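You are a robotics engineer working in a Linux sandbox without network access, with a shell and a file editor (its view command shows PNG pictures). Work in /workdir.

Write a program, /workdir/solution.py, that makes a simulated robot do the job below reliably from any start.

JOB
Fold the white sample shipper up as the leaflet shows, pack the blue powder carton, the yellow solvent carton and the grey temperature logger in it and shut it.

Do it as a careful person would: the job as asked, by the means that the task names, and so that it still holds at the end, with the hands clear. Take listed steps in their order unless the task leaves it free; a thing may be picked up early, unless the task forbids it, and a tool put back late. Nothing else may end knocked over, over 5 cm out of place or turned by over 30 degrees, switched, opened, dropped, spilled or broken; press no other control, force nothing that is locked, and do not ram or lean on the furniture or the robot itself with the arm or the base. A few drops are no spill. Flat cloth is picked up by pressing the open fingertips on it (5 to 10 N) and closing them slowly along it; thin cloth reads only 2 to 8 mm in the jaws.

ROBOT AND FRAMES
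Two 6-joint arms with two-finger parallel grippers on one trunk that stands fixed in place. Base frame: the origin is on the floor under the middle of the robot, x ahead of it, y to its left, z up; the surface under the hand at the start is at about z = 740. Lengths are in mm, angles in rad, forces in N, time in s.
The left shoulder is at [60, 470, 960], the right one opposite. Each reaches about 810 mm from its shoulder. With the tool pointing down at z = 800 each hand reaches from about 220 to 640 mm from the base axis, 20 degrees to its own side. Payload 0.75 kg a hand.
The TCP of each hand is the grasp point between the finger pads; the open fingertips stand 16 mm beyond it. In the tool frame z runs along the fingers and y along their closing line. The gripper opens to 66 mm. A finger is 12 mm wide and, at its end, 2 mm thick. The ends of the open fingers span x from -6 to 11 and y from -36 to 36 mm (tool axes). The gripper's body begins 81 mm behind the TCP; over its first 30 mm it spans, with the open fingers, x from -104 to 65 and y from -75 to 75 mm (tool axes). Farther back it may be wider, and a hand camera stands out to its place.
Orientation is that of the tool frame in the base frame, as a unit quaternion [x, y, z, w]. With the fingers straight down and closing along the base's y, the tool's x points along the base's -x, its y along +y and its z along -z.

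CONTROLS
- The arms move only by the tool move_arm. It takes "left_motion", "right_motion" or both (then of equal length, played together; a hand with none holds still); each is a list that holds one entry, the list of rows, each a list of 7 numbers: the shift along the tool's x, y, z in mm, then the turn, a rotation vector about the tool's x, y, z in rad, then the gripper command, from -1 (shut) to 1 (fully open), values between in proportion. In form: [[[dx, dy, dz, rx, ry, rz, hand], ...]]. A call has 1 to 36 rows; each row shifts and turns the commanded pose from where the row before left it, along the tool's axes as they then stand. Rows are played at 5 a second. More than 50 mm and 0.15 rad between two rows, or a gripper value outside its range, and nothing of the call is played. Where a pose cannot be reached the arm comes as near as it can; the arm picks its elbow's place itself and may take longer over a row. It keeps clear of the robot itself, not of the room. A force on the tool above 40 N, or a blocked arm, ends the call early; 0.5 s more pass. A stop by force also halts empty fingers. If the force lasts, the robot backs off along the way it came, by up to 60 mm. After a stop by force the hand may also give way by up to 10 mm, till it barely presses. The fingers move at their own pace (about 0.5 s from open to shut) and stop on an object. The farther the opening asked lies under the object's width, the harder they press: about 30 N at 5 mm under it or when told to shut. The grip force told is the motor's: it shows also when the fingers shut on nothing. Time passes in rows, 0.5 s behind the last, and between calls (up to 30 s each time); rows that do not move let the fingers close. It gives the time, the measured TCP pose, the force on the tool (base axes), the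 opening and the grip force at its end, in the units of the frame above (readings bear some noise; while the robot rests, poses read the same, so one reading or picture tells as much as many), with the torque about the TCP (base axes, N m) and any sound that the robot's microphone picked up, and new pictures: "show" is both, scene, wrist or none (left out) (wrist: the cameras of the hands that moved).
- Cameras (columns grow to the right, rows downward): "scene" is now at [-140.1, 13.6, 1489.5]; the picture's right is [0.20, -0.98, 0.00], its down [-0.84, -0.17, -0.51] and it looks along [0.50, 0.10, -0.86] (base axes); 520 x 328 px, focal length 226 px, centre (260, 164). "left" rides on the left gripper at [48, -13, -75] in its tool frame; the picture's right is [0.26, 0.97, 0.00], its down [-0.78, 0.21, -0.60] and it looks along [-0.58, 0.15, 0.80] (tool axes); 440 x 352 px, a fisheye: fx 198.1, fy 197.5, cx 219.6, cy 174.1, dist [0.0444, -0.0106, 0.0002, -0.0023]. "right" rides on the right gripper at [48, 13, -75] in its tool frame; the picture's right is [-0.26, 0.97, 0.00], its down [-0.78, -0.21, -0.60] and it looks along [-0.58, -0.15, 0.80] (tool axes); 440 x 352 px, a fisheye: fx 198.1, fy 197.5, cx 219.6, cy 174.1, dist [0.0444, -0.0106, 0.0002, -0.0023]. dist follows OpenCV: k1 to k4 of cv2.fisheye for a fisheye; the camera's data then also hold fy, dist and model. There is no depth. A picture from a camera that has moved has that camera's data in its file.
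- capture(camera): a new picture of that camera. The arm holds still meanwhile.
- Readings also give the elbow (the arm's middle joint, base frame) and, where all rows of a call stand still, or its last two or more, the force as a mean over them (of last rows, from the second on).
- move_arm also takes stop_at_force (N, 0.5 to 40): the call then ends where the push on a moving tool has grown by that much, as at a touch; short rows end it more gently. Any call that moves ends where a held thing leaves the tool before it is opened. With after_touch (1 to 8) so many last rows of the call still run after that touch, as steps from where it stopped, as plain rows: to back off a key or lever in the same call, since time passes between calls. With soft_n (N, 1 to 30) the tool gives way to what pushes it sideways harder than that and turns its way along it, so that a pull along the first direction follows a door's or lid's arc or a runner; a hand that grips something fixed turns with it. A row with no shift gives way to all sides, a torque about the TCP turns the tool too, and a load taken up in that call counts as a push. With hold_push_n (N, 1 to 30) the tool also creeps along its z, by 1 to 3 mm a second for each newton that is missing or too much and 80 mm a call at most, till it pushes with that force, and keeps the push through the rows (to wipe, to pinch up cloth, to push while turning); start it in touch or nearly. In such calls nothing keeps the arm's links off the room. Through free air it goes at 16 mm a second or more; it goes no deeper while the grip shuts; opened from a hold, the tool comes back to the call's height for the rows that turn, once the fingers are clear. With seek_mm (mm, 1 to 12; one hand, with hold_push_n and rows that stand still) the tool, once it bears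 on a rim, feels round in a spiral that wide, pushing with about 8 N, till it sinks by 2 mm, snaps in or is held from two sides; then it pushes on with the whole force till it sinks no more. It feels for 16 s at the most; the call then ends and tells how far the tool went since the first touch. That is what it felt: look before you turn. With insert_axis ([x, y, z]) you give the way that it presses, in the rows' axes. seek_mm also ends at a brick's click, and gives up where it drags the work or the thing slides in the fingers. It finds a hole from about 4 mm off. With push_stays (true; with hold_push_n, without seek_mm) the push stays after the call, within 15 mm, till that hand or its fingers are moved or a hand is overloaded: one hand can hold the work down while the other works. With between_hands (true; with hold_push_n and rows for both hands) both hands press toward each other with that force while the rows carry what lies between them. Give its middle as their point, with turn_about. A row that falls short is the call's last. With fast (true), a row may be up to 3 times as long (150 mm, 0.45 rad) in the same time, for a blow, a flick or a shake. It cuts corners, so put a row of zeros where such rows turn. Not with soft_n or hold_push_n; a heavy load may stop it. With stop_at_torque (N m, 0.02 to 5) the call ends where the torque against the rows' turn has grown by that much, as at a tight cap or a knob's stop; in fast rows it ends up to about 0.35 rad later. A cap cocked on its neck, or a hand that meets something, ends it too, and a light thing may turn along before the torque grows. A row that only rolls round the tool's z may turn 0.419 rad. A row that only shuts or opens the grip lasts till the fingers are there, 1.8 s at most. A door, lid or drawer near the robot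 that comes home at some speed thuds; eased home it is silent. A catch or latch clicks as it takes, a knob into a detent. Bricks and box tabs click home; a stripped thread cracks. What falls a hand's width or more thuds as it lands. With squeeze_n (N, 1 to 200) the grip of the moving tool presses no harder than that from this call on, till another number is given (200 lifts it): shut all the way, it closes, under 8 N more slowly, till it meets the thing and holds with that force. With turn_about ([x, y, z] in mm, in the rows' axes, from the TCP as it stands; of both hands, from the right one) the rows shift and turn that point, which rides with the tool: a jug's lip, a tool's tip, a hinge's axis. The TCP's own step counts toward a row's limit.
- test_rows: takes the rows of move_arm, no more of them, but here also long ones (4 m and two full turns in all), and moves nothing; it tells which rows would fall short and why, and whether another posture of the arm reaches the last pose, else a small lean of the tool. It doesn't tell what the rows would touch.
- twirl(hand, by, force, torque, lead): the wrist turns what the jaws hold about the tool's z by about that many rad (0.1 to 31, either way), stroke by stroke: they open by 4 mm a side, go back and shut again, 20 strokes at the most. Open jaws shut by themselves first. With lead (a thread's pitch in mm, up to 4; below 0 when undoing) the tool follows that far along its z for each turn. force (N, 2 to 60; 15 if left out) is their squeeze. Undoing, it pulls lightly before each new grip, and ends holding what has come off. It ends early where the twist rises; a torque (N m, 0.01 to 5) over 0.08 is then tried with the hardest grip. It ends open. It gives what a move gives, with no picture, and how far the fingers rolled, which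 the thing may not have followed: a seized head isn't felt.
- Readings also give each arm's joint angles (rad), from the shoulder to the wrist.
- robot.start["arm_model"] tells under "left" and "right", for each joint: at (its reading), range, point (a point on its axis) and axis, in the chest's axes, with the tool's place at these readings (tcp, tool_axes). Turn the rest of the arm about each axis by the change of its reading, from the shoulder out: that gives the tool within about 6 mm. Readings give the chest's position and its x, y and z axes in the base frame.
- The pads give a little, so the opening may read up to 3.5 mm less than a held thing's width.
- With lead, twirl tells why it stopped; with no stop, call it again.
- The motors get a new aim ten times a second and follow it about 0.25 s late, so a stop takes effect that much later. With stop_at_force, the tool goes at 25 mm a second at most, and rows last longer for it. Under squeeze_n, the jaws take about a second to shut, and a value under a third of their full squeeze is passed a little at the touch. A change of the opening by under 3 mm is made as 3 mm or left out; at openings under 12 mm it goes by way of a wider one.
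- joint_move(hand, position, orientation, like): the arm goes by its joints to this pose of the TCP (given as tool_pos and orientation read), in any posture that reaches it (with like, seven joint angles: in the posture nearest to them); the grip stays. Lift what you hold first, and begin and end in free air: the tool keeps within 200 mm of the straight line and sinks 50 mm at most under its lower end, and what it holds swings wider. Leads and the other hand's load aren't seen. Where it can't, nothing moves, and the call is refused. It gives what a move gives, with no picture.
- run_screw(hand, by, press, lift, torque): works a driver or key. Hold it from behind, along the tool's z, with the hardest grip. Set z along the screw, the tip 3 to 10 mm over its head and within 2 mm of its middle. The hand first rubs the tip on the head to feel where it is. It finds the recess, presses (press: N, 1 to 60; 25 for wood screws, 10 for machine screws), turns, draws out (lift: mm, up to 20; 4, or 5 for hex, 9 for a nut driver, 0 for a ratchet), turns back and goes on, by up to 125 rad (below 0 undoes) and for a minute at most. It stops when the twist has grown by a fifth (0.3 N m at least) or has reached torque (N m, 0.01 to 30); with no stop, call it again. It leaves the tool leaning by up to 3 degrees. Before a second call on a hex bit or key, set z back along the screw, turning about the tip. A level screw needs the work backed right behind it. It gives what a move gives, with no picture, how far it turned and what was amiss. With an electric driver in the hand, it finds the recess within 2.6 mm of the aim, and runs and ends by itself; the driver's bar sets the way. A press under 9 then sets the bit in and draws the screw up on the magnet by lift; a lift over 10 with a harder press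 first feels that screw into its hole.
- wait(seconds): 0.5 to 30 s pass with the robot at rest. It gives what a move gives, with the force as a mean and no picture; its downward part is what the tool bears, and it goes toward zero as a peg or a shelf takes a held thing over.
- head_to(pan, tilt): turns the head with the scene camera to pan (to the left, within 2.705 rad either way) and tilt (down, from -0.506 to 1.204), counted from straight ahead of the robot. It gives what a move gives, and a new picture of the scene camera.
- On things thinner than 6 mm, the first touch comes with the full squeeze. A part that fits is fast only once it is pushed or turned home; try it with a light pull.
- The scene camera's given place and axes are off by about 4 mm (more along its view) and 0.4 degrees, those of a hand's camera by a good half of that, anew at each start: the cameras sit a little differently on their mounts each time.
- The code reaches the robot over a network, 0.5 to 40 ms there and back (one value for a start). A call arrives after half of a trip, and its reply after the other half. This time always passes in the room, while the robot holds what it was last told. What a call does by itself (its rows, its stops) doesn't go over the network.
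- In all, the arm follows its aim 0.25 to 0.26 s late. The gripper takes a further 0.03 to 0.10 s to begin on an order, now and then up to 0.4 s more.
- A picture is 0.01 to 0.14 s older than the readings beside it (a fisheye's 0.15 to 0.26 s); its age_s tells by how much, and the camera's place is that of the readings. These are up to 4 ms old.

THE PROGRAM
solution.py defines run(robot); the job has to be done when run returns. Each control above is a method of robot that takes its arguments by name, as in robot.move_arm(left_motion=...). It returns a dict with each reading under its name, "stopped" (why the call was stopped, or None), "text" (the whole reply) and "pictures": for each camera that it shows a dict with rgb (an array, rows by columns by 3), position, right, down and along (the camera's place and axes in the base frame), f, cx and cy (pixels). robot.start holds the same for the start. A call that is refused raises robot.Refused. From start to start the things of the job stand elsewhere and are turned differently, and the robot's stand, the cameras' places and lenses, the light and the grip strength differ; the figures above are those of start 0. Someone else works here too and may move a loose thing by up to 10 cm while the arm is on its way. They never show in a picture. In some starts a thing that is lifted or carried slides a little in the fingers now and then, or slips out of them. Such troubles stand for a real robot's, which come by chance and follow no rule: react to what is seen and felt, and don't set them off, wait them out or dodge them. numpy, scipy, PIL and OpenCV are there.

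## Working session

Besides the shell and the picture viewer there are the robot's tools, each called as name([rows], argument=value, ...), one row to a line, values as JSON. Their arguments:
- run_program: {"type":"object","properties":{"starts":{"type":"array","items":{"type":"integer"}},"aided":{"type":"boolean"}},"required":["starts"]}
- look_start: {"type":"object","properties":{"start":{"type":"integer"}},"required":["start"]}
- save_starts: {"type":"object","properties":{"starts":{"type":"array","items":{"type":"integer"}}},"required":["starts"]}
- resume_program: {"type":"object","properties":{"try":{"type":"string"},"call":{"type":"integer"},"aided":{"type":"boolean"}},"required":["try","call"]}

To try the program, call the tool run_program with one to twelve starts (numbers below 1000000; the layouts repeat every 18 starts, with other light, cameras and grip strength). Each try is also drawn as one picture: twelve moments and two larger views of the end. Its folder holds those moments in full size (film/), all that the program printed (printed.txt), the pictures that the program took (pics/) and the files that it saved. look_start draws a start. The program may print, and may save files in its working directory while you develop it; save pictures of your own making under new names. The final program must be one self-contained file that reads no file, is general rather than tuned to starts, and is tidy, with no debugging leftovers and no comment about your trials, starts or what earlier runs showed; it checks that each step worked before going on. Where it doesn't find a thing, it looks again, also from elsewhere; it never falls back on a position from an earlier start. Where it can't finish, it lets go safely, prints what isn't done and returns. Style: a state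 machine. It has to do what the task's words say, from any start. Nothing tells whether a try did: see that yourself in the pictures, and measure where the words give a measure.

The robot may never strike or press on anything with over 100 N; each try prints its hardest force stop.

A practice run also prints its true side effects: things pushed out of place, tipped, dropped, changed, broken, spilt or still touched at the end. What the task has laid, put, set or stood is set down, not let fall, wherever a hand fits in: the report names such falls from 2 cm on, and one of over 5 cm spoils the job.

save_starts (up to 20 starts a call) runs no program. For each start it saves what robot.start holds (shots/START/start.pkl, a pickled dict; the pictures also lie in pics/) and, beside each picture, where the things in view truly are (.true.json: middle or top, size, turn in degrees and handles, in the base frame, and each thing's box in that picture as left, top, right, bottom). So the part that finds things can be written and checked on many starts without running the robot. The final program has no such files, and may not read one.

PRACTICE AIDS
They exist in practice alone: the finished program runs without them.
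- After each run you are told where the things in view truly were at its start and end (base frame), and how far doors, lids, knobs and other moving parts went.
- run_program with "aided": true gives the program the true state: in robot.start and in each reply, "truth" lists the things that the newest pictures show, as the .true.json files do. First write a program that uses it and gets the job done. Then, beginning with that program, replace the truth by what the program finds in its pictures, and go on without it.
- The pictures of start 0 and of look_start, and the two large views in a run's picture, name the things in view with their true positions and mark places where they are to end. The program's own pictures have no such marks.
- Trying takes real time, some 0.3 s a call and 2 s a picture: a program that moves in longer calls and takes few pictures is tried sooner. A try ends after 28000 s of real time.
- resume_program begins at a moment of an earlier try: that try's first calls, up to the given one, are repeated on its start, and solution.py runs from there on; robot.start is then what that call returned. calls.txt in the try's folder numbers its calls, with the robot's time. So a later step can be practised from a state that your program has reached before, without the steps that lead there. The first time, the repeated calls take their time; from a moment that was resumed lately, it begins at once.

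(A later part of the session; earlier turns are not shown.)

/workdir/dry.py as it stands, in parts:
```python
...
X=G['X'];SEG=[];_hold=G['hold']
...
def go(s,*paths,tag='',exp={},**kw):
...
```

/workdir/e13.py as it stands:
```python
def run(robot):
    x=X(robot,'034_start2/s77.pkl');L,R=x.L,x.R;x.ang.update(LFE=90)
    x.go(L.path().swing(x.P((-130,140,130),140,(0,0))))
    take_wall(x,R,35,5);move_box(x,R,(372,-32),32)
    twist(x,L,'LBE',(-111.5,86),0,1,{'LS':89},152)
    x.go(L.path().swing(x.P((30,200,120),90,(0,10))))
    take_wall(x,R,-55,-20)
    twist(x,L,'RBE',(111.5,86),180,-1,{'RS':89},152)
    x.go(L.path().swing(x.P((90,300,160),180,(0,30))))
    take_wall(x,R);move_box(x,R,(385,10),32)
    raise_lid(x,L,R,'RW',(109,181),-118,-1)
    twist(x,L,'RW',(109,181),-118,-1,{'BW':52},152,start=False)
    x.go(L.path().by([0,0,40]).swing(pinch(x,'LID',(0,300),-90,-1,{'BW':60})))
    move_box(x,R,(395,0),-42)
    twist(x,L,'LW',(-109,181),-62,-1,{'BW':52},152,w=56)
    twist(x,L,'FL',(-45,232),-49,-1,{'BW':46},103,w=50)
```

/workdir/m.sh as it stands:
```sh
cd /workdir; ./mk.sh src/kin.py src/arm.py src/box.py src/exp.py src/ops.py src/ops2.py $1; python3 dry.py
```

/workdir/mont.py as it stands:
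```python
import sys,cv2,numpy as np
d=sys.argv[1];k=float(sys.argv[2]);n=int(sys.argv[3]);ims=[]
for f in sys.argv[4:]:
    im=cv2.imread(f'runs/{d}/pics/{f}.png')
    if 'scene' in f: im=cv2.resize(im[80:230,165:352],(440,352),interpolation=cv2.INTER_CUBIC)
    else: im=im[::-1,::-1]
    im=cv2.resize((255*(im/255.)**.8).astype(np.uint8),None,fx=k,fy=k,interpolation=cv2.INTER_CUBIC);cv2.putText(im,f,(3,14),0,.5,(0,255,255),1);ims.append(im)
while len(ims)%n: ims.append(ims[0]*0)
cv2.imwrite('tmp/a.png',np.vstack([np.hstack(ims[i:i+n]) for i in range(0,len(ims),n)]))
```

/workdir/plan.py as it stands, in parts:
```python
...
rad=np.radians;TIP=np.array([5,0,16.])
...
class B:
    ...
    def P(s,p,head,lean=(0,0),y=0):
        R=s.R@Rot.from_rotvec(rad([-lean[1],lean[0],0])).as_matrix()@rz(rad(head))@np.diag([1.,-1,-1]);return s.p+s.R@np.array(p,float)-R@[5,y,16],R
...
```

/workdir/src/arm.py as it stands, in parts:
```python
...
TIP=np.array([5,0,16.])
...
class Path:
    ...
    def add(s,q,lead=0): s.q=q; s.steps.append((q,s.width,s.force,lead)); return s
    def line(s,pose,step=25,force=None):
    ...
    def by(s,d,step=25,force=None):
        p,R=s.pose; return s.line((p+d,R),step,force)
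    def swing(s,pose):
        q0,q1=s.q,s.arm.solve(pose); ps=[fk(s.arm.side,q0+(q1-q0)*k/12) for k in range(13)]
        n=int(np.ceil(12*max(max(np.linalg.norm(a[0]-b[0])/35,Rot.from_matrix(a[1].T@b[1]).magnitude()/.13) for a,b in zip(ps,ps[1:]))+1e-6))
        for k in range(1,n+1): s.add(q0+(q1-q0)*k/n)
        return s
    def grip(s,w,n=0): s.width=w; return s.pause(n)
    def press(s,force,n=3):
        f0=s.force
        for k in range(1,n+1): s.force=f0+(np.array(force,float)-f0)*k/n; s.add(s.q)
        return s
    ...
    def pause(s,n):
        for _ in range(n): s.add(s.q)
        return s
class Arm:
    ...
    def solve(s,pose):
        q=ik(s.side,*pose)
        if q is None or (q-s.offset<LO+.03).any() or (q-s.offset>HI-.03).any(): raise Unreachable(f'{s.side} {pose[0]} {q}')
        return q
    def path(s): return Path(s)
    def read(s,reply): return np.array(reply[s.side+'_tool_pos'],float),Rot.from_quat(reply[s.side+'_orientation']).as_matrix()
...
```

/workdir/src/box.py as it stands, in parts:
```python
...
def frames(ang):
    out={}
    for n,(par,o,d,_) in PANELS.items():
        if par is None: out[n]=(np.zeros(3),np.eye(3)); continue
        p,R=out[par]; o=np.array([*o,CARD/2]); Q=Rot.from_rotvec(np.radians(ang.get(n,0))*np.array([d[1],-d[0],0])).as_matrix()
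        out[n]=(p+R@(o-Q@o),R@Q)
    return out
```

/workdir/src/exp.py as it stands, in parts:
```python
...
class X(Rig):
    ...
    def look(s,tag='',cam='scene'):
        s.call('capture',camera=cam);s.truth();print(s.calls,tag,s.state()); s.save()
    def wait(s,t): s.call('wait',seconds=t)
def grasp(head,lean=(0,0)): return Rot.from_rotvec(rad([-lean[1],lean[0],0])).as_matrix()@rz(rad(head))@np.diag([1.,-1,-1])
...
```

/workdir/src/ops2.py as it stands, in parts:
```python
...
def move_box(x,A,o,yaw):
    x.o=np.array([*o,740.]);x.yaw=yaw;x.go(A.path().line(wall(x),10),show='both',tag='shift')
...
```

```bash
cd /workdir && head -22 runs/035_start2/printed.txt | cut -c1-230; ls runs/035_start2/pics | grep png | tr '\n' ' '
```

```text
78   l err[ 4.4  1.2 -0.7] F[13. -5. -1.] w0.0 
79 grab  r err[ 0.8  0.3 -0.6] F[2. 5. 7.] w8.5 | [412. -13.] -23.0  LFE=90 LS=89 FW=90 WT=85 IW=96 LBE=-1 RFE=90 RS=89 RBE=-1 px=35 lean=5
80 shift  r err[-0.4  0.6 -0.5] F[-21.  -6.   3.] w8.5 | [372. -29.] 32.0  LFE=90 LS=89 FW=90 WT=85 IW=96 LBE=-1 RFE=90 RS=89 RBE=-1 px=35 lean=5
81 LBE  l err[-0.7 -0.1  0.1] F[-2. -4.  4.] w1.9 | [374. -30.] 32.0  LFE=90 LS=89 FW=90 WT=85 IW=96 RFE=90 RS=89 RBE=-1 px=35 lean=5
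83   l err[0.4 0.4 0.3] F[ 3. 17.  1.] w1.9 | [373. -28.] 32.0  LFE=90 LS=89 FW=90 WT=85 IW=96 LBE=150 RFE=90 RS=89 RBE=-1 px=35 lean=5
85  | [373. -28.] 32.0  LFE=90 LS=89 FW=90 WT=85 IW=96 LBE=150 RFE=90 RS=89 RBE=-1 px=35 lean=5
86   l err[ 1.6 -0.7 -0.4] F[ 1.  2. -6.] w20.0 | [373. -28.] 32.0  LFE=90 LS=89 FW=90 WT=85 IW=96 LBE=89 RFE=90 RS=89 RBE=-1 px=35 lean=5
87   l err[-0.1 -1.  -0.4] F[  1. -11.  -2.] w20.0 
88 grab  r err[0.9 0.1 1. ] F[1. 1. 7.] w8.5 | [372. -27.] 32.0  LFE=90 LS=89 FW=90 WT=83 IW=98 LBE=89 RFE=90 RS=89 RBE=-1 px=-55 lean=-20
89 RBE  l err[-0.4  3.2 -0.6] F[-3. 15.  6.] w1.9 | [373. -27.] 32.0  LFE=90 LS=89 FW=90 WT=83 IW=98 LBE=89 RFE=90 RS=89 px=-55 lean=-20
91   l err[-5.1 -1.   0.3] F[-4.  8.  3.] w1.9 | [371. -26.] 33.0  LFE=90 LS=89 FW=90 WT=83 IW=98 LBE=89 RFE=90 RS=89 RBE=151 px=-55 lean=-20
93  | [372. -26.] 32.0  LFE=90 LS=89 FW=90 WT=83 IW=98 LBE=89 RFE=90 RS=89 RBE=152 px=-55 lean=-20
94   l err[ 1.5 -0.7 -0.8] F[-0.  2. -6.] w20.0 | [373. -26.] 32.0  LFE=90 LS=89 FW=90 WT=83 IW=98 LBE=89 RFE=90 RS=89 RBE=90 px=-55 lean=-20
95   l err[ 2.  -0.5 -0.6] F[  4. -10.  -0.] w20.0 
96 grab  r err[ 1.2 -0.5 -0.9] F[7. 3. 8.] w8.1 | [372. -26.] 32.0  LFE=90 LS=89 FW=90 WT=82 IW=99 LBE=89 RFE=90 RS=89 RBE=90
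97 shift  r err[ 1.4 -0.3 -0.1] F[-19.  -8.   2.] w8.1 | [384.  11.] 32.0  LFE=90 LS=89 FW=90 WT=82 IW=99 LBE=89 RFE=90 RS=89 RBE=90
98 tilt  r err[ 2.6 -0.4  3.1] F[16.  3. -5.] w8.1 | [387.   8.] 32.0 (767.0, 22) LFE=90 LS=89 FW=90 WT=82 IW=99 LBE=89 RFE=90 RS=89 RBE=90
99 at wing  l err[-0.3 -0.1 -1.1] F[-5.  6.  6.] w55.9 | [387.   7.] 32.0 (768.0, 22) LFE=90 LS=89 FW=90 WT=82 IW=99 LBE=89 RFE=90 RS=89 RBE=90
100   l err[ 0.5 -1.4 -1.9] F[-5.  4.  5.] w1.9 | [387.   7.] 32.0 (768.0, 22) LFE=90 LS=89 FW=90 WT=81 IW=99 LBE=89 BW=-1 RFE=90 RS=89 LID=1 RBE=90 RW=-1
101 raised  l err[ 2.   0.8 -2.5] F[-9. 20. -0.] w1.9 r err[ 2.  -3.5  0.4] F[-6. -4.  2.] w8.5 | [389.   7.] 31.0 (745.0, 2) LFE=90 LS=89 FW=90 WT=82 IW=99 LBE=89 BW=81 RFE=90 RS=89 LID=7 RBE=90 RW=-1
103   l err[-1.2 -1.3 -2.3] F[  6. -10.  -6.] w1.9 | [386.   9.] 31.0 (743.0, 1) LFE=90 LS=89 FW=90 WT=81 IW=99 LBE=89 BW=50 RFE=90 RS=89 LID=2 RBE=90
105   l err[-0.2 -0.7 -3.4] F[  0. -13.  -5.] w1.9 | [385.  11.] 30.0 (744.0, 2) LFE=90 LS=89 FW=90 WT=81 IW=99 LBE=89 BW=46 RFE=90 RS=89 LID=2 FL=-19 RBE=90 RW=148
111_scene.png 113_right.png 113_scene.png 114_right.png 114_scene.png 115_left.png 115_scene.png 117_left.png 117_scene.png 119_scene.png 120_left.png 120_scene.png 122_right.png 122_scene.png 123_left.png 123_scene.png 125_left.png 125_scene.png 127_scene.png 128_left.png 128_scene.png 130_right.png 130_scene.png 131_right.png 131_scene.png 132_right.png 132_scene.png 133_left.png 133_scene.png 134_left.png 134_scene.png 135_left.png 135_right.png 135_scene.png 137_left.png 137_scene.png 139_left.png 139_scene.png 141_scene.png 142_left.png 142_scene.png 144_right.png 144_scene.png 145_left.png 145_scene.png 147_left.png 147_scene.png 149_scene.png 150_left.png 150_scene.png 151_left.png 151_scene.png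 152_left.png 152_scene.png 154_scene.png 155_left.png 155_scene.png 
```

View /workdir/runs/035_start2/film.png

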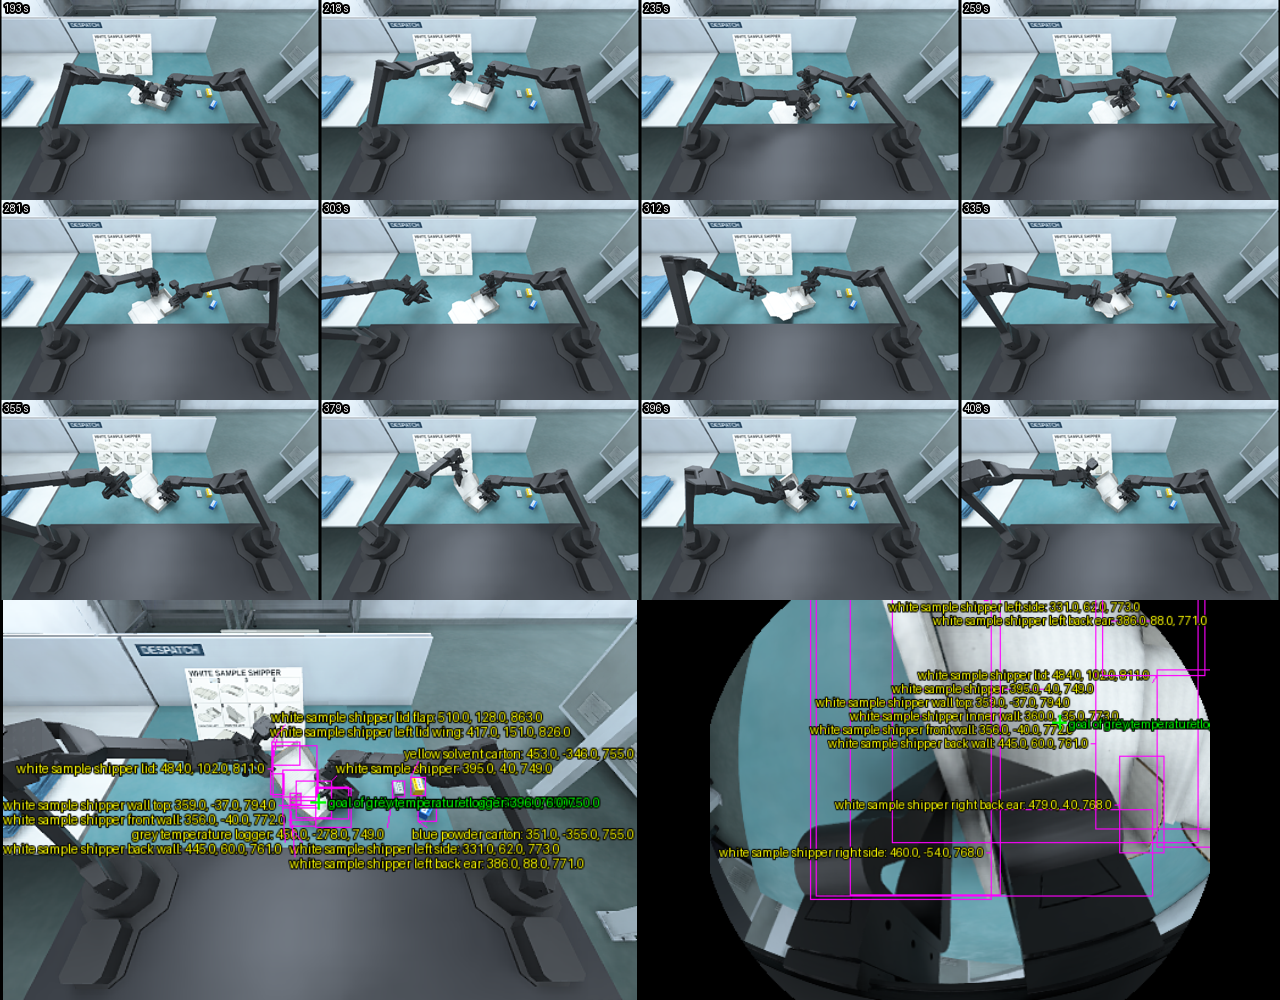

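```bash
cd /workdir
cat >> src/ops2.py <<'E'
def pack(x,A,t,px):
    c=np.array(t['centre']);h0=t['yaw']+180*round((-120-t['yaw'])/180);zt=10 if c[2]>752 else 4
    def G(z): R=grasp(h0); return np.array([*c[:2],740+z])-R@TIP,R
    x.go(A.path().grip(60).swing(G(90)).line(G(zt),15).pause(1).grip(0,4).line(G(90)),tag='pick')
    w=x.last['right_width'] if 20<x.last['right_width']<40 else 32
    x.go(A.path().swing(x.P((px,0,90),-90)).line(x.P((px,0,zt+3),-90),12).pause(1).grip(w+7,3).line(x.P((px,0,90),-90)),show='both',tag='put')
def shut(x,L,R,s=48):
    def on(name,y,ang,out=0):
        p,Q=frames(ang)[name];return p+Q@[0,y,-out]
    stop=lambda d,z=20:x.P((0,-60.45-d,z),180,(0,-40),y=2)
    x.go(R.path().grip(0).swing(stop(25,70)).line(stop(12)).line(stop(0),5),tag='stop')
    def V(bw,lid,lean,w,out=0): return x.P(on('LID',102.2+s,dict(BW=bw,LID=lid),out),180,(0,lean),y=-w/2-2)
    x.go(L.path().grip(0).swing(V(60,0,60,0,0)[0:2] if 0 else x.P((0,290,150),180,(0,60))).line(x.P((0,230,85),180,(0,72))).line(V(38,0,72,0,3),12),show='both',tag='behind')
    p=L.path()
    for k in np.linspace(0,1,9)[1:]: p.line(V(38+54*k,10*k,72-27*k,0))
    x.go(p,show='both',tag='upright',exp=dict(BW=90,LID=8))
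    p=L.path()
    for lid in (16,22,28,34,40,45,50,55,60,65):
        w=np.interp(lid,(10,40),(0,55));p.grip(w).line(V(93,lid,np.interp(lid,(10,40),(45,40)),w),force=x.V([0,-3,-3*np.sin(rad(lid))]))
        if lid in(34,50): x.go(p,show='both',tag=lid,exp=dict(LID=lid));p=L.path()
    x.go(p,show='both',tag='wings in',exp=dict(LID=65))
    x.go(L.path().line(V(90,65,40,55),force=[0,0,-3]).pause(2),show='both',tag='relax')
    F=lambda lid,fl,out=0:x.P(on('FL',210.2+21,dict(BW=90,LID=lid,FL=fl),out),180,(0,-42),y=2)
    x.go(R.path().line(stop(25,30)).line(F(65,50,14)).line(F(65,58),5),show='both',tag='at flap')
    p=R.path()
    for fl in np.linspace(58,112,9)[1:]: p.line(F(65,fl),force=x.V([0,5,0]))
    x.go(p,show='both',tag='flap in',exp=dict(FL=112))
    p,q=L.path(),R.path()
    for lid in np.linspace(65,76,6)[1:]: p.add(L.solve(V(90,lid,40,55)));q.add(R.solve(F(lid,112-(lid-65)*.6)))
    x.go(p,q,show='both',tag='down',exp=dict(LID=76,FL=105))
    x.go(R.path().press([0,0,0],2).by(x.V([0,-20,12]),7),show='both',tag='let flap go')
    x.go(R.path().line(x.P((0,-50,100),180,(0,-20))).line(x.P((0,-35,75),180,(0,-20))).line(x.P((0,-38,47),180,(0,-20)),5,force=[0,0,-8]).pause(4),show='both',tag='home',exp=dict(LID=90,FL=90))
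    x.go(L.path().press([0,0,0],1).by(x.V([0,20,30])).by([0,60,60]));x.look()
    x.go(R.path().press([0,0,0],2).by([0,0,30],10).by([0,-80,60]),show='both');x.wait(10);x.look()
E
cat > e14.py <<'E'
def run(robot):
    x=X(robot,'035_start2/s121.pkl');L,R=x.L,x.R
    x.go(L.path().by([0,0,40]).swing(x.P((-100,250,200),180,(0,20))))
    move_box(x,R,(400,10),0)
    x.go(R.path().by([0,0,-7],3).grip(30,3).by([0,0,70]),show='both')
    items=[dict(centre=(450,-278,749),yaw=180),dict(centre=(453,-346,755),yaw=180),dict(centre=(351,-355,755),yaw=-36)]
    for t,px in zip(items,(0,45,-45)): pack(x,R,t,px)
    shut(x,L,R)
E
./m.sh e14.py 2>&1 | cut -c1-200
```

```text
122  ['l'] 13 hands (999,) low 203 xmin 273 q3 1.14 q5 0.34 dq 0.15 q6 [-0.4] [('r', -6.5, 'f+1', 'WT')]
123 shift ['r'] 8 hands (999,) low 106 xmin 301 q3 1.09 q5 1.07 dq 0.10 q6 [0.9] [('r', -4.9, 'f-1', 'FW')]
124  ['r'] 9 hands (999,) low 99 xmin 341 q3 1.04 q5 1.14 dq 0.05 q6 [0.9] []
125 pick ['r'] 23 hands (999,) low 90 xmin 356 q3 1.12 q5 0.80 dq 0.08 q6 [0.5] []
126 put ['r'] 28 hands (999,) low 93 xmin 325 q3 0.51 q5 1.06 dq 0.09 q6 [-0.6] []
127 pick ['r'] 28 hands (999,) low 96 xmin 344 q3 0.61 q5 0.76 dq 0.10 q6 [0.3] []
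Traceback (most recent call last):
  File "/workdir/dry.py", line 34, in <module>
    G['run'](Fake("X(robot,'" in src))
    ~~~~~~~~^^^^^^^^^^^^^^^^^^^^^^^^^^
  File "<string>", line 377, in run
  File "<string>", line 342, in pack
  File "<string>", line 58, in swing
  File "<string>", line 79, in solve
Unreachable: right [445.  15. 846.] None
```

```bash
cd /workdir && sed -i 's/(400,10),0/(385,-30),0/' e14.py; ./m.sh e14.py 2>&1 | cut -c1-200 | tail -n +5
```

```text
126 put ['r'] 28 hands (999,) low 93 xmin 310 q3 1.00 q5 1.04 dq 0.08 q6 [-0.6] []
127 pick ['r'] 28 hands (999,) low 96 xmin 325 q3 1.06 q5 0.76 dq 0.07 q6 [0.3] []
128 put ['r'] 28 hands (999,) low 99 xmin 355 q3 0.72 q5 1.01 dq 0.08 q6 [-0.7] []
129 pick ['r'] 27 hands (999,) low 96 xmin 250 q3 0.85 q5 0.54 dq 0.12 q6 [-2.1] []
130 put ['r'] 26 hands (999,) low 99 xmin 265 q3 1.19 q5 0.85 dq 0.14 q6 [-0.6] []
131 stop ['r'] 21 hands (999,) low 44 xmin 267 q3 1.24 q5 0.57 dq 0.08 q6 [-0.5] [('r', -0.0, 'f+1', 'FW')]
132 behind ['l'] 22 hands (999,) low 11 xmin 326 q3 1.26 q5 1.11 dq 0.11 q6 [-1.2] [('l', 10.2, 'f-1', 'LID'), ('r', -0.0, 'f+1', 'FW')]
133 upright ['l'] 8 hands (999,) low 29 xmin 326 q3 1.69 q5 0.61 dq 0.18 q6 [-0.2] [('l', -4.8, 'f-1', 'LID'), ('r', -0.0, 'f+1', 'FW')]
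134 34 ['l'] 4 hands (999,) low 91 xmin 326 q3 1.65 q5 0.59 dq 0.03 q6 [-0.1] [('l', -4.4, 'f-1', 'LID'), ('r', -0.0, 'f+1', 'FW')]
135 50 ['l'] 3 hands (999,) low 81 xmin 326 q3 1.62 q5 0.57 dq 0.03 q6 [-0.0] [('l', -4.0, 'f-1', 'LID'), ('r', -0.0, 'f+1', 'FW')]
136 wings in ['l'] 3 hands (999,) low 70 xmin 326 q3 1.59 q5 0.56 dq 0.01 q6 [-0.0] [('l', -4.0, 'f+1', 'BW'), ('r', -0.0, 'f+1', 'FW')]
137 relax ['l'] 3 hands (999,) low 73 xmin 326 q3 1.61 q5 0.56 dq 0.01 q6 [-0.1] [('l', -0.7, 'f+1', 'BW'), ('r', -0.0, 'f+1', 'FW')]
138 at flap ['r'] 9 hands (999,) low 49 xmin 326 q3 1.87 q5 0.59 dq 0.08 q6 [-0.3] [('l', -0.7, 'f+1', 'BW'), ('r', -0.2, 'f-1', 'FL')]
139 flap in ['r'] 8 hands (55.2, 'f-1', 'f+1') low 89 xmin 326 q3 1.83 q5 0.61 dq 0.01 q6 [-0.3] [('l', -0.7, 'f+1', 'BW'), ('r', -0.0, 'f+1', 'FL')]
140 down ['l', 'r'] 5 hands (54.8, 'f-1', 'f+1') low 64 xmin 326 q3 1.59 q5 0.55 dq 0.02 q6 [-0.1, -0.4] [('l', -4.0, 'f+1', 'BW'), ('r', -0.1, 'f+1', 'FL')]
141 let flap go ['r'] 6 hands (58.2, 'f-1', 'f+1') low 70 xmin 326 q3 1.84 q5 0.60 dq 0.01 q6 [-0.4] [('l', -4.0, 'f+1', 'BW')]
142 home ['r'] 16 hands (34.8, 'rail', 'rail') low 103 xmin 326 q3 1.56 q5 0.61 dq 0.28 q6 [0.5] [('l', -4.0, 'f+1', 'BW'), ('r', 0.2, 'f-1', 'LID')]
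143  ['l'] 7 hands (36.8, 'rail', 'rail') low 64 xmin 326 q3 1.59 q5 0.55 dq 0.06 q6 [-0.0] [('r', 0.2, 'f-1', 'LID')]
145  ['r'] 10 hands (999,) low 112 xmin 326 q3 1.57 q5 0.72 dq 0.05 q6 [0.4] []
```

```bash
cd /workdir && sed -i 's/180,(0,72))).line(V(38,0,72,0,3),12)/180,(0,69))).line(V(39,0,69,0,2),12)/; s/72-27\*k/69-24*k/' src/ops2.py; ./m.sh e14.py 2>&1 | cut -c1-200 | grep behind
```

```text
132 behind ['l'] 22 hands (999,) low 19 xmin 326 q3 1.26 q5 1.05 dq 0.11 q6 [-1.1] [('l', 7.6, 'f-1', 'LID'), ('r', -0.0, 'f+1', 'FW')]
```

resume_program(try="035_start2", call=121, aided=true)

```text
start 2: the program crashed; ended at 470 s after 15 calls; force stops 1, the hardest at 40 N; side effects: shipper front is still touched; shipper lid is still touched; picture: runs/036_start2/film.png
truly, at the start (base frame, mm): white sample shipper middle [431.0, 125.0, 741.0], turned -23.0 degrees; blue powder carton middle [351.0, -355.0, 755.0], turned -36.0 degrees; white sample shipper inside top [432.0, 127.0, 743.0], turned -23.0 degrees; yellow solvent carton middle [403.0, -133.0, 755.0], turned 165.0 degrees; grey temperature logger middle [309.0, -78.0, 749.0], turned -129.0 degrees; white sample shipper left front ear middle [300.0, 91.0, 741.0], turned to -0.0 degrees (shut 90.0, open 0.0); white sample shipper left side middle [332.0, 167.0, 741.0], turned to 0.0 degrees (shut 90.0, open 0.0); white sample shipper front wall middle [400.0, 51.0, 741.0], turned to -0.0 degrees (shut 90.0, open 0.0); white sample shipper wall top middle [390.0, 28.0, 741.0], turned to -0.0 degrees (shut 90.0, open 0.0); white sample shipper inner wall middle [381.0, 5.0, 741.0], turned to 0.0 degrees (shut 90.0, open 0.0); white sample shipper left back ear middle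 [363.0, 241.0, 741.0], turned to 0.0 degrees (shut 90.0, open 0.0); white sample shipper back wall middle [463.0, 200.0, 741.0], turned to -0.0 degrees (shut 90.0, open 0.0); white sample shipper right front ear middle [499.0, 7.0, 741.0], turned to -0.0 degrees (shut 90.0, open 0.0); white sample shipper right side middle [531.0, 83.0, 741.0], turned to 0.0 degrees (shut 90.0, open 0.0); white sample shipper left lid wing middle [403.0, 310.0, 741.0], turned to 0.0 degrees (shut 90.0, open 0.0); white sample shipper lid middle [492.0, 269.0, 741.0], turned to -0.0 degrees (shut 90.0, open 0.0)
truly, at the end (base frame, mm): white sample shipper middle [408.0, -43.0, 747.0], turned -7.0 degrees; blue powder carton middle [363.0, -43.0, 763.0], turned -95.0 degrees; white sample shipper inside top [409.0, -41.0, 748.0], turned -7.0 degrees; yellow solvent carton middle [454.0, -53.0, 763.0], turned -96.0 degrees; white sample shipper front wall middle [401.0, -103.0, 763.0], turned to 89.5 degrees (shut 90.0, open 0.0); white sample shipper inner wall middle [402.0, -96.0, 765.0], turned to 100.7 degrees (shut 90.0, open 0.0); white sample shipper wall top middle [401.0, -102.0, 785.0], turned to 78.2 degrees (shut 90.0, open 0.0); white sample shipper back wall middle [415.0, 13.0, 773.0], turned to 91.5 degrees (shut 90.0, open 0.0); white sample shipper lid middle [410.0, -32.0, 828.0], turned to 45.7 degrees (shut 90.0, open 0.0); white sample shipper right back ear middle [478.0, -6.0, 772.0], turned to 112.1 degrees (shut 90.0, open 0.0); white sample shipper left back ear middle [350.0, 9.0, 772.0], turned to 112.1 degrees (shut 90.0, open 0.0); white sample shipper right side middle [495.0, -55.0, 768.0], turned to 88.6 degrees (shut 90.0, open 0.0); white sample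 shipper lid flap middle [403.0, -87.0, 871.0], turned to 0.9 degrees (shut 90.0, open 0.0); white sample shipper right lid wing middle [490.0, -53.0, 817.0], turned to 88.3 degrees (shut 90.0, open 0.0); white sample shipper left lid wing middle [326.0, -33.0, 817.0], turned to 85.8 degrees (shut 90.0, open 0.0); white sample shipper left side middle [322.0, -34.0, 768.0], turned to 88.6 degrees (shut 90.0, open 0.0)
truly, parts that move: white sample shipper left front ear turns from 90 (shut) to 0 (open) degrees: -0 at the start, -0 to -0 on the way, -0 at the end; white sample shipper left side turns from 90 (shut) to 0 (open) degrees: 0 at the start, 0 to 89.4 on the way, 88.6 at the end; white sample shipper front wall turns from 90 (shut) to 0 (open) degrees: -0 at the start, -0 to 90.6 on the way, 89.5 at the end; white sample shipper wall top turns from 90 (shut) to 0 (open) degrees: -0 at the start, -0 to 85.5 on the way, 78.2 at the end; white sample shipper inner wall turns from 90 (shut) to 0 (open) degrees: 0 at the start, 0 to 101.3 on the way, 100.7 at the end; white sample shipper left back ear turns from 90 (shut) to 0 (open) degrees: 0 at the start, -0.8 to 150.1 on the way, 112.1 at the end; white sample shipper back wall turns from 90 (shut) to 0 (open) degrees: -0 at the start, -1.2 to 91.8 on the way, 91.5 at the end; white sample shipper right front ear turns from 90 (shut) to 0 (open) degrees: -0 at the start, -0 to -0 on the way, -0 at the end
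 err[ 0.5 -1.4 -1.2] F[-8. -7.  4.] w0.0 
132 behind  l err[-0.3  0.1 -2. ] F[-8.  5.  5.] w0.0 | [384. -27.] 0.0  LFE=90 LS=89 FW=89 WT=78 IW=100 LBE=89 BW=41 RFE=90 RS=89 LW=85 LID=1 FL=59 RBE=90 RW=88
133 upright  l err[ 2.3  0.6 -3. ] F[-6.  8.  3.] w0.0 | [385. -25.] 0.0 (759.0, 17) LFE=90 LS=89 FW=90 WT=78 IW=100 LBE=89 BW=82 RFE=90 RS=89 LW=85 LID=3 FL=59 RBE=90 RW=88
134 34  l err[3.8 0.8 3.1] F[-8. 13.  7.] w44.0 | [388. -27.] -1.0 (757.0, 15) LFE=90 LS=89 FW=90 WT=78 IW=101 LBE=99 BW=91 RFE=90 RS=89 LW=85 LID=28 FL=59 RBE=90 RW=88
135 50  l err[9.1 7.4 4.1] F[-10.  24.  15.] w53.6 | [396. -34.] -3.0 (753.0, 11) LFE=90 LS=89 FW=91 WT=78 IW=101 LBE=118 BW=92 RFE=90 RS=89 LW=85 LID=36 FL=36 RBE=90 RW=88
Traceback (most recent call last):
  File "solution.py", line 378, in run
    shut(x,L,R)
    ~~~~^^^^^^^
  File "solution.py", line 357, in shut
    x.go(p,show='both',tag='wings in',exp=dict(LID=65))
    ~~~~^^^^^^^^^^^^^^^^^^^^^^^^^^^^^^^^^^^^^^^^^^^^^^^
  File "solution.py", line 173, in go
    r=s.play(*paths,**kw)
  File "solution.py", line 118, in play
    if r['stopped'] or 'out of reach' in r['text']: raise Stopped(r['text'])
                                                    ^^^^^^^^^^^^^^^^^^^^^^^^
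<run_path>.Stopped: time_s: 470.1
left_tool_pos: [417.5, 26.9, 799.5]
left_orientation: [0.046, 0.944, -0.327, 0.016]
left_contact_force: [3.3, 0.4, -0.2]
left_wrist_torque: [-0.17, -0.08, 0.06]
left_width: 54.4
left_finger_force: 0.2
left_joint angles: [0.73, 0.733, 0.0, 1.51, 0.913, 0.627, -0.058]
left_elbow: [243.1, 307.0, 1143.0]
right_tool_pos: [406.4, -119.5, 764.0]
right_orientation: [0.013, 0.945, 0.327, 0.021]
right_contact_force: [1.7, -0.8, 1.6]
right_wrist_torque: [-0.11, -0.04, 0.01]
right_width: 0.0
right_finger_force: 25.6
right_joint angles: [0.593, 0.651, 0.0, 1.859, 1.264, 0.534, -0.478]
right_elbow: [249.9, -342.0, 1162.8]
left joints allow a turn about the tool's z of: [2.967, -3.142]
chest position: [-0.0, -0.0, 959.9]
chest axes: [[1.0, 0.0, 0.0001], [0.0, 1.0, 0.0], [-0.0001, 0.0, 1.0]]
head pan, tilt: [0.0, 0.949]
stops so far: 1, the hardest at 40 N
stopped in row 3 (left hand): the force on the tool passed its limit at 40 N (the readings are from after the stop); the commanded pose is now the measured one
```

```bash
cd /workdir && head -11 runs/036_start2/printed.txt | cut -c1-200; ls runs/036_start2/pics | grep png | tr '\n' ' '; python3 mont.py 036_start2 1 3 $(ls runs/036_start2/pics | grep png | sed 's/.png//' | tail -8 | head -6)
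```

```text
122   l err[ 1.1  1.4 -1.3] F[-15.  -7.  -3.] w20.0 
123 shift  r err[3.  0.2 2.6] F[10. 12. -4.] w8.1 | [385. -28.] 0.0 (744.0, 2) LFE=90 LS=89 FW=90 WT=79 IW=101 LBE=89 BW=42 RFE=90 RS=89 LW=85 LID=1 FL=59 RBE=90 RW=88
124   r err[ 0.9 -1.6  2.8] F[-2. -2. -6.] w30.3 | [384. -29.] 0.0  LFE=90 LS=89 FW=89 WT=78 IW=100 LBE=89 BW=42 RFE=90 RS=89 LW=85 LID=1 FL=59 RBE=90 RW=88
125 pick  r err[ 1.3 -2.6  0.1] F[-2. -1. -6.] w0.0 
126 put  r err[-0.2 -0.2  2.3] F[-2. -3. -7.] w38.9 | [384. -29.] 0.0  LFE=90 LS=89 FW=89 WT=78 IW=100 LBE=89 BW=42 RFE=90 RS=89 LW=85 LID=1 FL=59 RBE=90 RW=88
127 pick  r err[ 1.1 -1.7  0.5] F[-3. -2. -7.] w30.3 
128 put  r err[-0.9 -1.   1.7] F[-2. -3. -6.] w37.4 | [384. -29.] 0.0  LFE=90 LS=89 FW=89 WT=78 IW=100 LBE=89 BW=42 RFE=90 RS=89 LW=85 LID=1 FL=59 RBE=90 RW=88
129 pick  r err[ 1.2 -1.6 -1.4] F[-2. -2. -8.] w30.0 
130 put  r err[ 0.  -0.4  0.9] F[-1. -3. -5.] w37.0 | [384. -29.] 0.0  LFE=90 LS=89 FW=89 WT=78 IW=100 LBE=89 BW=42 RFE=90 RS=89 LW=85 LID=1 FL=59 RBE=90 RW=88
131 stop  r err[ 0.5 -1.4 -1.2] F[-8. -7.  4.] w0.0 
132 behind  l err[-0.3  0.1 -2. ] F[-8.  5.  5.] w0.0 | [384. -27.] 0.0  LFE=90 LS=89 FW=89 WT=78 IW=100 LBE=89 BW=41 RFE=90 RS=89 LW=85 LID=1 FL=59 RBE=90 RW=88
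167_left.png 167_scene.png 169_right.png 169_scene.png 170_right.png 170_scene.png 172_right.png 172_scene.png 174_right.png 174_scene.png 176_right.png 176_scene.png 178_left.png 178_scene.png 179_left.png 179_scene.png 180_left.png 180_scene.png 181_left.png 181_scene.png 182_left.png 182_scene.png 
```

View /workdir/tmp/a.png

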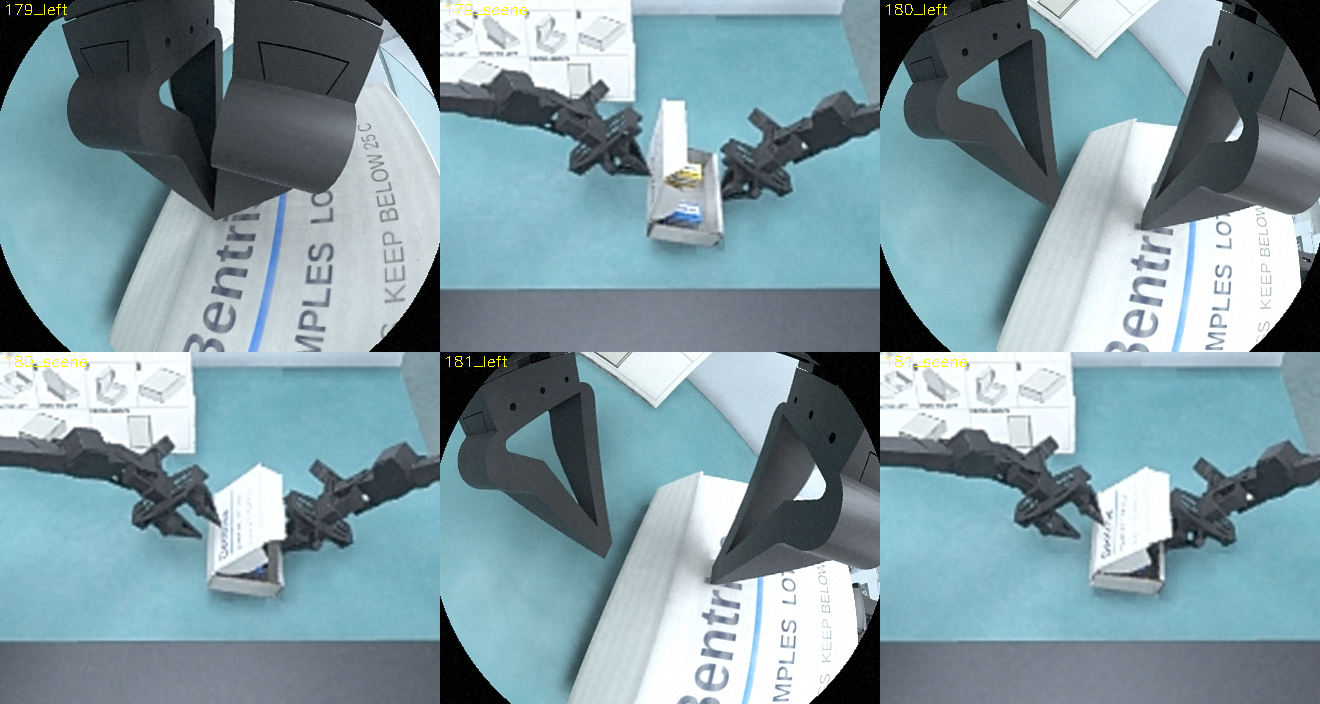

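```bash
cd /workdir && python3 - <<'E'
import cv2,numpy as np
ims=[cv2.resize(cv2.imread(f'runs/036_start2/pics/{n}_scene.png')[110:230,230:400],None,fx=3,fy=3,interpolation=cv2.INTER_CUBIC) for n in (170,172)]
cv2.imwrite('tmp/a.png',np.hstack(ims))
E
grep -n "125\|126" runs/036_start2/calls.txt | cut -c1-300 | tail -3
```

```text
125:125 422.2 s move_arm
126:126 428.7 s move_arm
```

View /workdir/tmp/a.png

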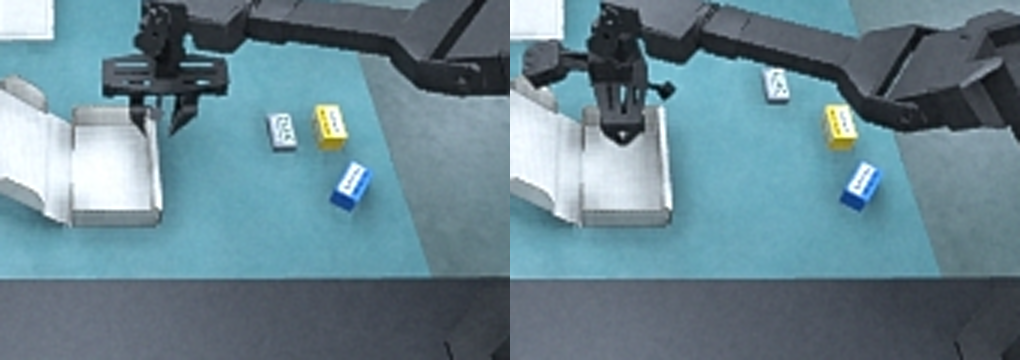

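```bash
cd /workdir
python3 - <<'E'
s=open('src/ops2.py').read()
a=s.index("    stop=lambda d,z=20");b=s.index("    F=lambda lid,fl,out=0")
s=s[:a]+'''    stop=lambda d,z=46:x.P((0,-55.6-d,z),180,(0,-52),y=-2)
    x.go(R.path().grip(0).swing(stop(10,90)).line(stop(0,56)).line(stop(0),4).press([0,0,-20]),tag='rim',show='both')
    def V(bw,lid,lean,w,out=0): return x.P(on('LID',102.2+s,dict(BW=bw,LID=lid),out),180,(0,lean),y=-w/2-2)
    x.go(L.path().grip(0).swing(x.P((0,290,150),180,(0,60))).line(x.P((0,230,85),180,(0,69))).line(V(39,0,69,0,2),12),show='both',tag='behind')
    p=L.path()
    for k in np.linspace(0,1,9)[1:]: p.line(V(39+51*k,10*k,69-24*k,0))
    x.go(p,show='both',tag='upright',exp=dict(BW=90,LID=8))
    p=L.path()
    for lid in (16,22,28,34,40,45,50,55,58):
        w=np.interp(lid,(10,40),(0,55));p.grip(w).line(V(90,lid,np.interp(lid,(10,40),(45,40)),w),force=x.V([0,-3*np.cos(rad(lid)),-3*np.sin(rad(lid))]))
        if lid in(34,45): x.go(p,show='both',tag=lid,exp=dict(LID=lid));p=L.path()
    x.go(p,show='both',tag='wings in',exp=dict(LID=58))
    x.go(R.path().press([0,0,0],2).line(stop(8,52),4).line(stop(40,56)),show='both',tag='off rim')
    x.go(L.path().line(V(90,65,40,55),2,force=[0,0,-3]).pause(2),show='both',tag='relax')
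'''+s[b:]
s=s.replace("R.path().line(stop(25,30)).line(F(65,50,14))","R.path().line(F(65,50,14))")
open('src/ops2.py','w').write(s)
E
cat > e14.py <<'E'
def run(robot):
    x=X(robot,'036_start2/s130.pkl');L,R=x.L,x.R
    shut(x,L,R)
E
./m.sh e14.py 2>&1 | cut -c1-200
```

```text
131 rim ['r'] 24 hands (999,) low 48 xmin 264 q3 1.24 q5 0.72 dq 0.09 q6 [-0.8] [('r', -0.9, 'f-1', 'WT')]
132 behind ['l'] 22 hands (999,) low 19 xmin 325 q3 1.26 q5 1.05 dq 0.12 q6 [-1.1] [('l', 7.6, 'f-1', 'LID'), ('r', -0.9, 'f-1', 'WT')]
133 upright ['l'] 8 hands (999,) low 35 xmin 325 q3 1.71 q5 0.61 dq 0.16 q6 [-0.2] [('l', -1.7, 'f-1', 'LID'), ('r', -0.9, 'f-1', 'WT')]
134 34 ['l'] 4 hands (999,) low 93 xmin 325 q3 1.67 q5 0.59 dq 0.03 q6 [-0.1] [('l', -0.0, 'f-1', 'LID'), ('r', -0.9, 'f-1', 'WT')]
135 45 ['l'] 2 hands (999,) low 86 xmin 325 q3 1.65 q5 0.58 dq 0.03 q6 [-0.1] [('l', -0.0, 'f-1', 'LID'), ('r', -0.9, 'f-1', 'WT')]
136 wings in ['l'] 3 hands (999,) low 78 xmin 325 q3 1.62 q5 0.57 dq 0.01 q6 [-0.1] [('l', -0.3, 'f-1', 'LID'), ('r', -0.9, 'f-1', 'WT')]
137 off rim ['r'] 7 hands (999,) low 48 xmin 325 q3 1.91 q5 0.72 dq 0.04 q6 [-0.8] [('l', -0.3, 'f-1', 'LID')]
138 relax ['l'] 5 hands (999,) low 73 xmin 325 q3 1.61 q5 0.56 dq 0.01 q6 [-0.1] [('l', -6.1, 'f-1', 'LID')]
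139 at flap ['r'] 6 hands (999,) low 86 xmin 325 q3 1.87 q5 0.63 dq 0.30 q6 [-0.3] [('l', -6.1, 'f-1', 'LID'), ('r', -3.6, 'f+1', 'FL')]
140 flap in ['r'] 8 hands (55.2, 'f-1', 'f+1') low 89 xmin 325 q3 1.83 q5 0.61 dq 0.01 q6 [-0.3] [('l', -6.1, 'f-1', 'LID'), ('r', 1.6, 'f+1', 'FL')]
141 down ['l', 'r'] 5 hands (54.8, 'f-1', 'f+1') low 64 xmin 325 q3 1.60 q5 0.55 dq 0.02 q6 [-0.1, -0.4] [('l', -4.0, 'f+1', 'BW'), ('r', -0.1, 'f+1', 'FL')]
142 let flap go ['r'] 6 hands (58.2, 'f-1', 'f+1') low 70 xmin 325 q3 1.84 q5 0.60 dq 0.01 q6 [-0.4] [('l', -4.0, 'f+1', 'BW')]
143 home ['r'] 16 hands (34.8, 'rail', 'rail') low 103 xmin 325 q3 1.56 q5 0.61 dq 0.28 q6 [0.5] [('l', -4.0, 'f+1', 'BW'), ('r', 0.2, 'f-1', 'LID')]
144  ['l'] 7 hands (36.8, 'rail', 'rail') low 64 xmin 325 q3 1.60 q5 0.55 dq 0.06 q6 [-0.0] [('r', 0.2, 'f-1', 'LID')]
146  ['r'] 10 hands (999,) low 112 xmin 325 q3 1.57 q5 0.72 dq 0.05 q6 [0.4] []
```

resume_program(try="036_start2", call=130, aided=true)

```text
start 2: the program ran to its end; ended at 500 s after 18 calls; force stops 0; side effects: none; picture: runs/037_start2/film.png
truly, at the start (base frame, mm): white sample shipper middle [431.0, 125.0, 741.0], turned -23.0 degrees; blue powder carton middle [351.0, -355.0, 755.0], turned -36.0 degrees; white sample shipper inside top [432.0, 127.0, 743.0], turned -23.0 degrees; yellow solvent carton middle [403.0, -133.0, 755.0], turned 165.0 degrees; grey temperature logger middle [309.0, -78.0, 749.0], turned -129.0 degrees; white sample shipper left front ear middle [300.0, 91.0, 741.0], turned to -0.0 degrees (shut 90.0, open 0.0); white sample shipper left side middle [332.0, 167.0, 741.0], turned to 0.0 degrees (shut 90.0, open 0.0); white sample shipper front wall middle [400.0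, 51.0, 741.0], turned to -0.0 degrees (shut 90.0, open 0.0); white sample shipper wall top middle [390.0, 28.0, 741.0], turned to -0.0 degrees (shut 90.0, open 0.0); white sample shipper inner wall middle [381.0, 5.0, 741.0], turned to 0.0 degrees (shut 90.0, open 0.0); white sample shipper left back ear middle [363.0, 241.0, 741.0], turned to 0.0 degrees (shut 90.0, open 0.0); white sample shipper back wall middle [463.0, 200.0, 741.0], turned to -0.0 degrees (shut 90.0, open 0.0); white sample shipper right front ear middle [499.0, 7.0, 741.0], turned to -0.0 degrees (shut 90.0, open 0.0); white sample shipper right side middle [531.0, 83.0, 741.0], turned to 0.0 degrees (shut 90.0, open 0.0); white sample shipper left lid wing middle [403.0, 310.0, 741.0], turned to 0.0 degrees (shut 90.0, open 0.0); white sample shipper lid middle [492.0, 269.0, 741.0], turned to -0.0 degrees (shut 90.0, open 0.0)
truly, at the end (base frame, mm): white sample shipper inside top [385.0, -32.0, 743.0], turned 0.0 degrees; grey temperature logger middle [541.0, -269.0, 749.0], turned -180.0 degrees; white sample shipper wall top middle [385.0, -90.0, 785.0], turned to 88.4 degrees (shut 90.0, open 0.0); white sample shipper back wall middle [385.0, 26.0, 763.0], turned to 87.2 degrees (shut 90.0, open 0.0); white sample shipper front wall middle [385.0, -93.0, 763.0], turned to 89.3 degrees (shut 90.0, open 0.0); white sample shipper inner wall middle [385.0, -86.0, 764.0], turned to 90.6 degrees (shut 90.0, open 0.0); white sample shipper lid flap middle [385.0, -82.0, 763.0], turned to 84.6 degrees (shut 90.0, open 0.0); white sample shipper left back ear middle [323.0, 22.0, 763.0], turned to 89.3 degrees (shut 90.0, open 0.0); white sample shipper lid middle [385.0, -27.0, 782.0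], turned to 94.9 degrees (shut 90.0, open 0.0); white sample shipper left lid wing middle [302.0, -29.0, 767.0], turned to 87.5 degrees (shut 90.0, open 0.0); white sample shipper right side middle [472.0, -34.0, 763.0], turned to 89.7 degrees (shut 90.0, open 0.0); white sample shipper left side middle [298.0, -34.0, 763.0], turned to 89.7 degrees (shut 90.0, open 0.0); shipper leaflet middle [745.0, 276.0, 873.0], turned -89.0 degrees
truly, parts that move: white sample shipper left front ear turns from 90 (shut) to 0 (open) degrees: -0 at the start, -0 to 89.5 on the way, 89.5 at the end; white sample shipper left side turns from 90 (shut) to 0 (open) degrees: 0 at the start, 0 to 89.7 on the way, 89.7 at the end; white sample shipper front wall turns from 90 (shut) to 0 (open) degrees: -0 at the start, -0 to 90 on the way, 89.3 at the end; white sample shipper wall top turns from 90 (shut) to 0 (open) degrees: -0 at the start, -0 to 88.5 on the way, 88.4 at the end; white sample shipper inner wall turns from 90 (shut) to 0 (open) degrees: 0 at the start, 0 to 101.3 on the way, 90.6 at the end; white sample shipper left back ear turns from 90 (shut) to 0 (open) degrees: 0 at the start, 0 to 92.2 on the way, 89.3 at the end; white sample shipper back wall turns from 90 (shut) to 0 (open) degrees: -0 at the start, -0 to 90.6 on the way, 87.2 at the end; white sample shipper right front ear turns from 90 (shut) to 0 (open) degrees: -0 at the start, -0 to -0 on the way, -0 at the end
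LS=89 FW=89 WT=81 IW=98 LBE=89 BW=42 RFE=90 RS=89 LW=85 LID=1 FL=59 RBE=90 RW=88
132 behind  l err[ 0.5  0.4 -2.1] F[-7.  5.  5.] w0.0 | [384. -29.] 0.0  LFE=90 LS=89 FW=89 WT=85 IW=94 LBE=89 BW=42 RFE=90 RS=89 LW=85 LID=1 FL=59 RBE=90 RW=88
133 upright  l err[ 1.2  0.8 -2.6] F[-7.  8.  3.] w0.0 | [384. -29.] 0.0 (742.0, 1) LFE=90 LS=89 FW=90 WT=86 IW=93 LBE=90 BW=91 RFE=90 RS=89 LW=85 LID=5 FL=59 RBE=90 RW=88
134 34  l err[ 1.4 -2.   2.1] F[-8. 10.  7.] w44.0 | [384. -29.] 0.0  LFE=90 LS=89 FW=89 WT=88 IW=92 LBE=90 BW=91 RFE=90 RS=89 LW=85 LID=32 FL=59 RBE=90 RW=88
135 45  l err[ 1.3 -2.1  2.1] F[-8.  9.  7.] w55.1 | [384. -29.] 0.0  LFE=90 LS=89 FW=89 WT=88 IW=91 LBE=90 BW=91 RFE=90 RS=89 LW=85 LID=42 FL=59 RBE=90 RW=88
136 wings in  l err[ 1.4 -2.6  2.2] F[-6.  9.  6.] w55.1 | [384. -29.] 0.0  LFE=90 LS=89 FW=89 WT=88 IW=91 LBE=90 BW=91 RFE=90 RS=89 LW=86 LID=55 FL=59 RBE=90 RW=88
137 off rim  r err[ 2.1 -0.1  0.5] F[ 8.  5. -7.] w0.0 | [384. -30.] 0.0  LFE=90 LS=89 FW=89 WT=88 IW=91 LBE=90 BW=91 RFE=90 RS=89 LW=86 LID=56 FL=59 RBE=90 RW=88
138 relax  l err[ 1.4 -0.5 -0.4] F[-7.  7.  7.] w55.5 | [384. -30.] 0.0  LFE=90 LS=89 FW=89 WT=88 IW=91 LBE=90 BW=91 RFE=90 RS=89 LW=87 LID=64 FL=59 RBE=90 RW=88
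139 at flap  r err[ 1.2 -1.3 -0.6] F[-9. -8.  5.] w0.0 | [384. -30.] 0.0  LFE=90 LS=89 FW=89 WT=88 IW=91 LBE=90 BW=91 RFE=90 RS=89 LW=87 LID=64 FL=65 RBE=90 RW=88
140 flap in  r err[0.1 0.2 0.2] F[ -6. -12.   5.] w0.0 | [385. -30.] 0.0  LFE=90 LS=89 FW=89 WT=88 IW=91 LBE=90 BW=90 RFE=90 RS=89 LW=87 LID=66 FL=117 RBE=90 RW=88
141 down  l err[ 2.2  2.7 -0.5] F[-9. 11.  9.] w55.5 r err[0.4 2.6 2.1] F[ 4. -1.  4.] w0.0 | [386. -31.] 0.0  LFE=90 LS=89 FW=89 WT=88 IW=91 LBE=89 BW=87 RFE=90 RS=89 LW=87 LID=78 FL=114 RBE=90 RW=88
142 let flap go  r err[1.4 0.3 1.4] F[ 8.  7. -7.] w0.0 | [386. -33.] 0.0  LFE=90 LS=89 FW=89 WT=88 IW=91 LBE=89 BW=86 RFE=90 RS=89 LW=87 LID=81 FL=92 RBE=90 RW=88
143 home  r err[-0.5 -4.3 -4.5] F[2. 2. 6.] w0.0 | [386. -33.] 0.0  LFE=90 LS=90 FW=89 WT=88 IW=91 LBE=92 BW=89 RFE=90 RS=90 LW=88 LID=94 FL=86 RBE=90 RW=88
144   l err[ 2.2 -0.4 -2.1] F[ 8. -6. -5.] w55.1 
145  | [386. -33.] 0.0  LFE=90 LS=90 FW=89 WT=88 IW=91 LBE=92 BW=89 RFE=90 RS=90 LW=88 LID=94 FL=86 RBE=90 RW=88
146   r err[0.8 0.8 1.5] F[10.  7. -3.] w0.0 | [386. -33.] 0.0  LFE=90 LS=90 FW=89 WT=88 IW=91 LBE=89 BW=87 RFE=90 RS=90 LW=88 LID=95 FL=85 RBE=90 RW=88
148  | [386. -33.] 0.0  LFE=90 LS=90 FW=89 WT=88 IW=91 LBE=89 BW=87 RFE=90 RS=90 LW=88 LID=95 FL=85 RBE=90 RW=88
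```

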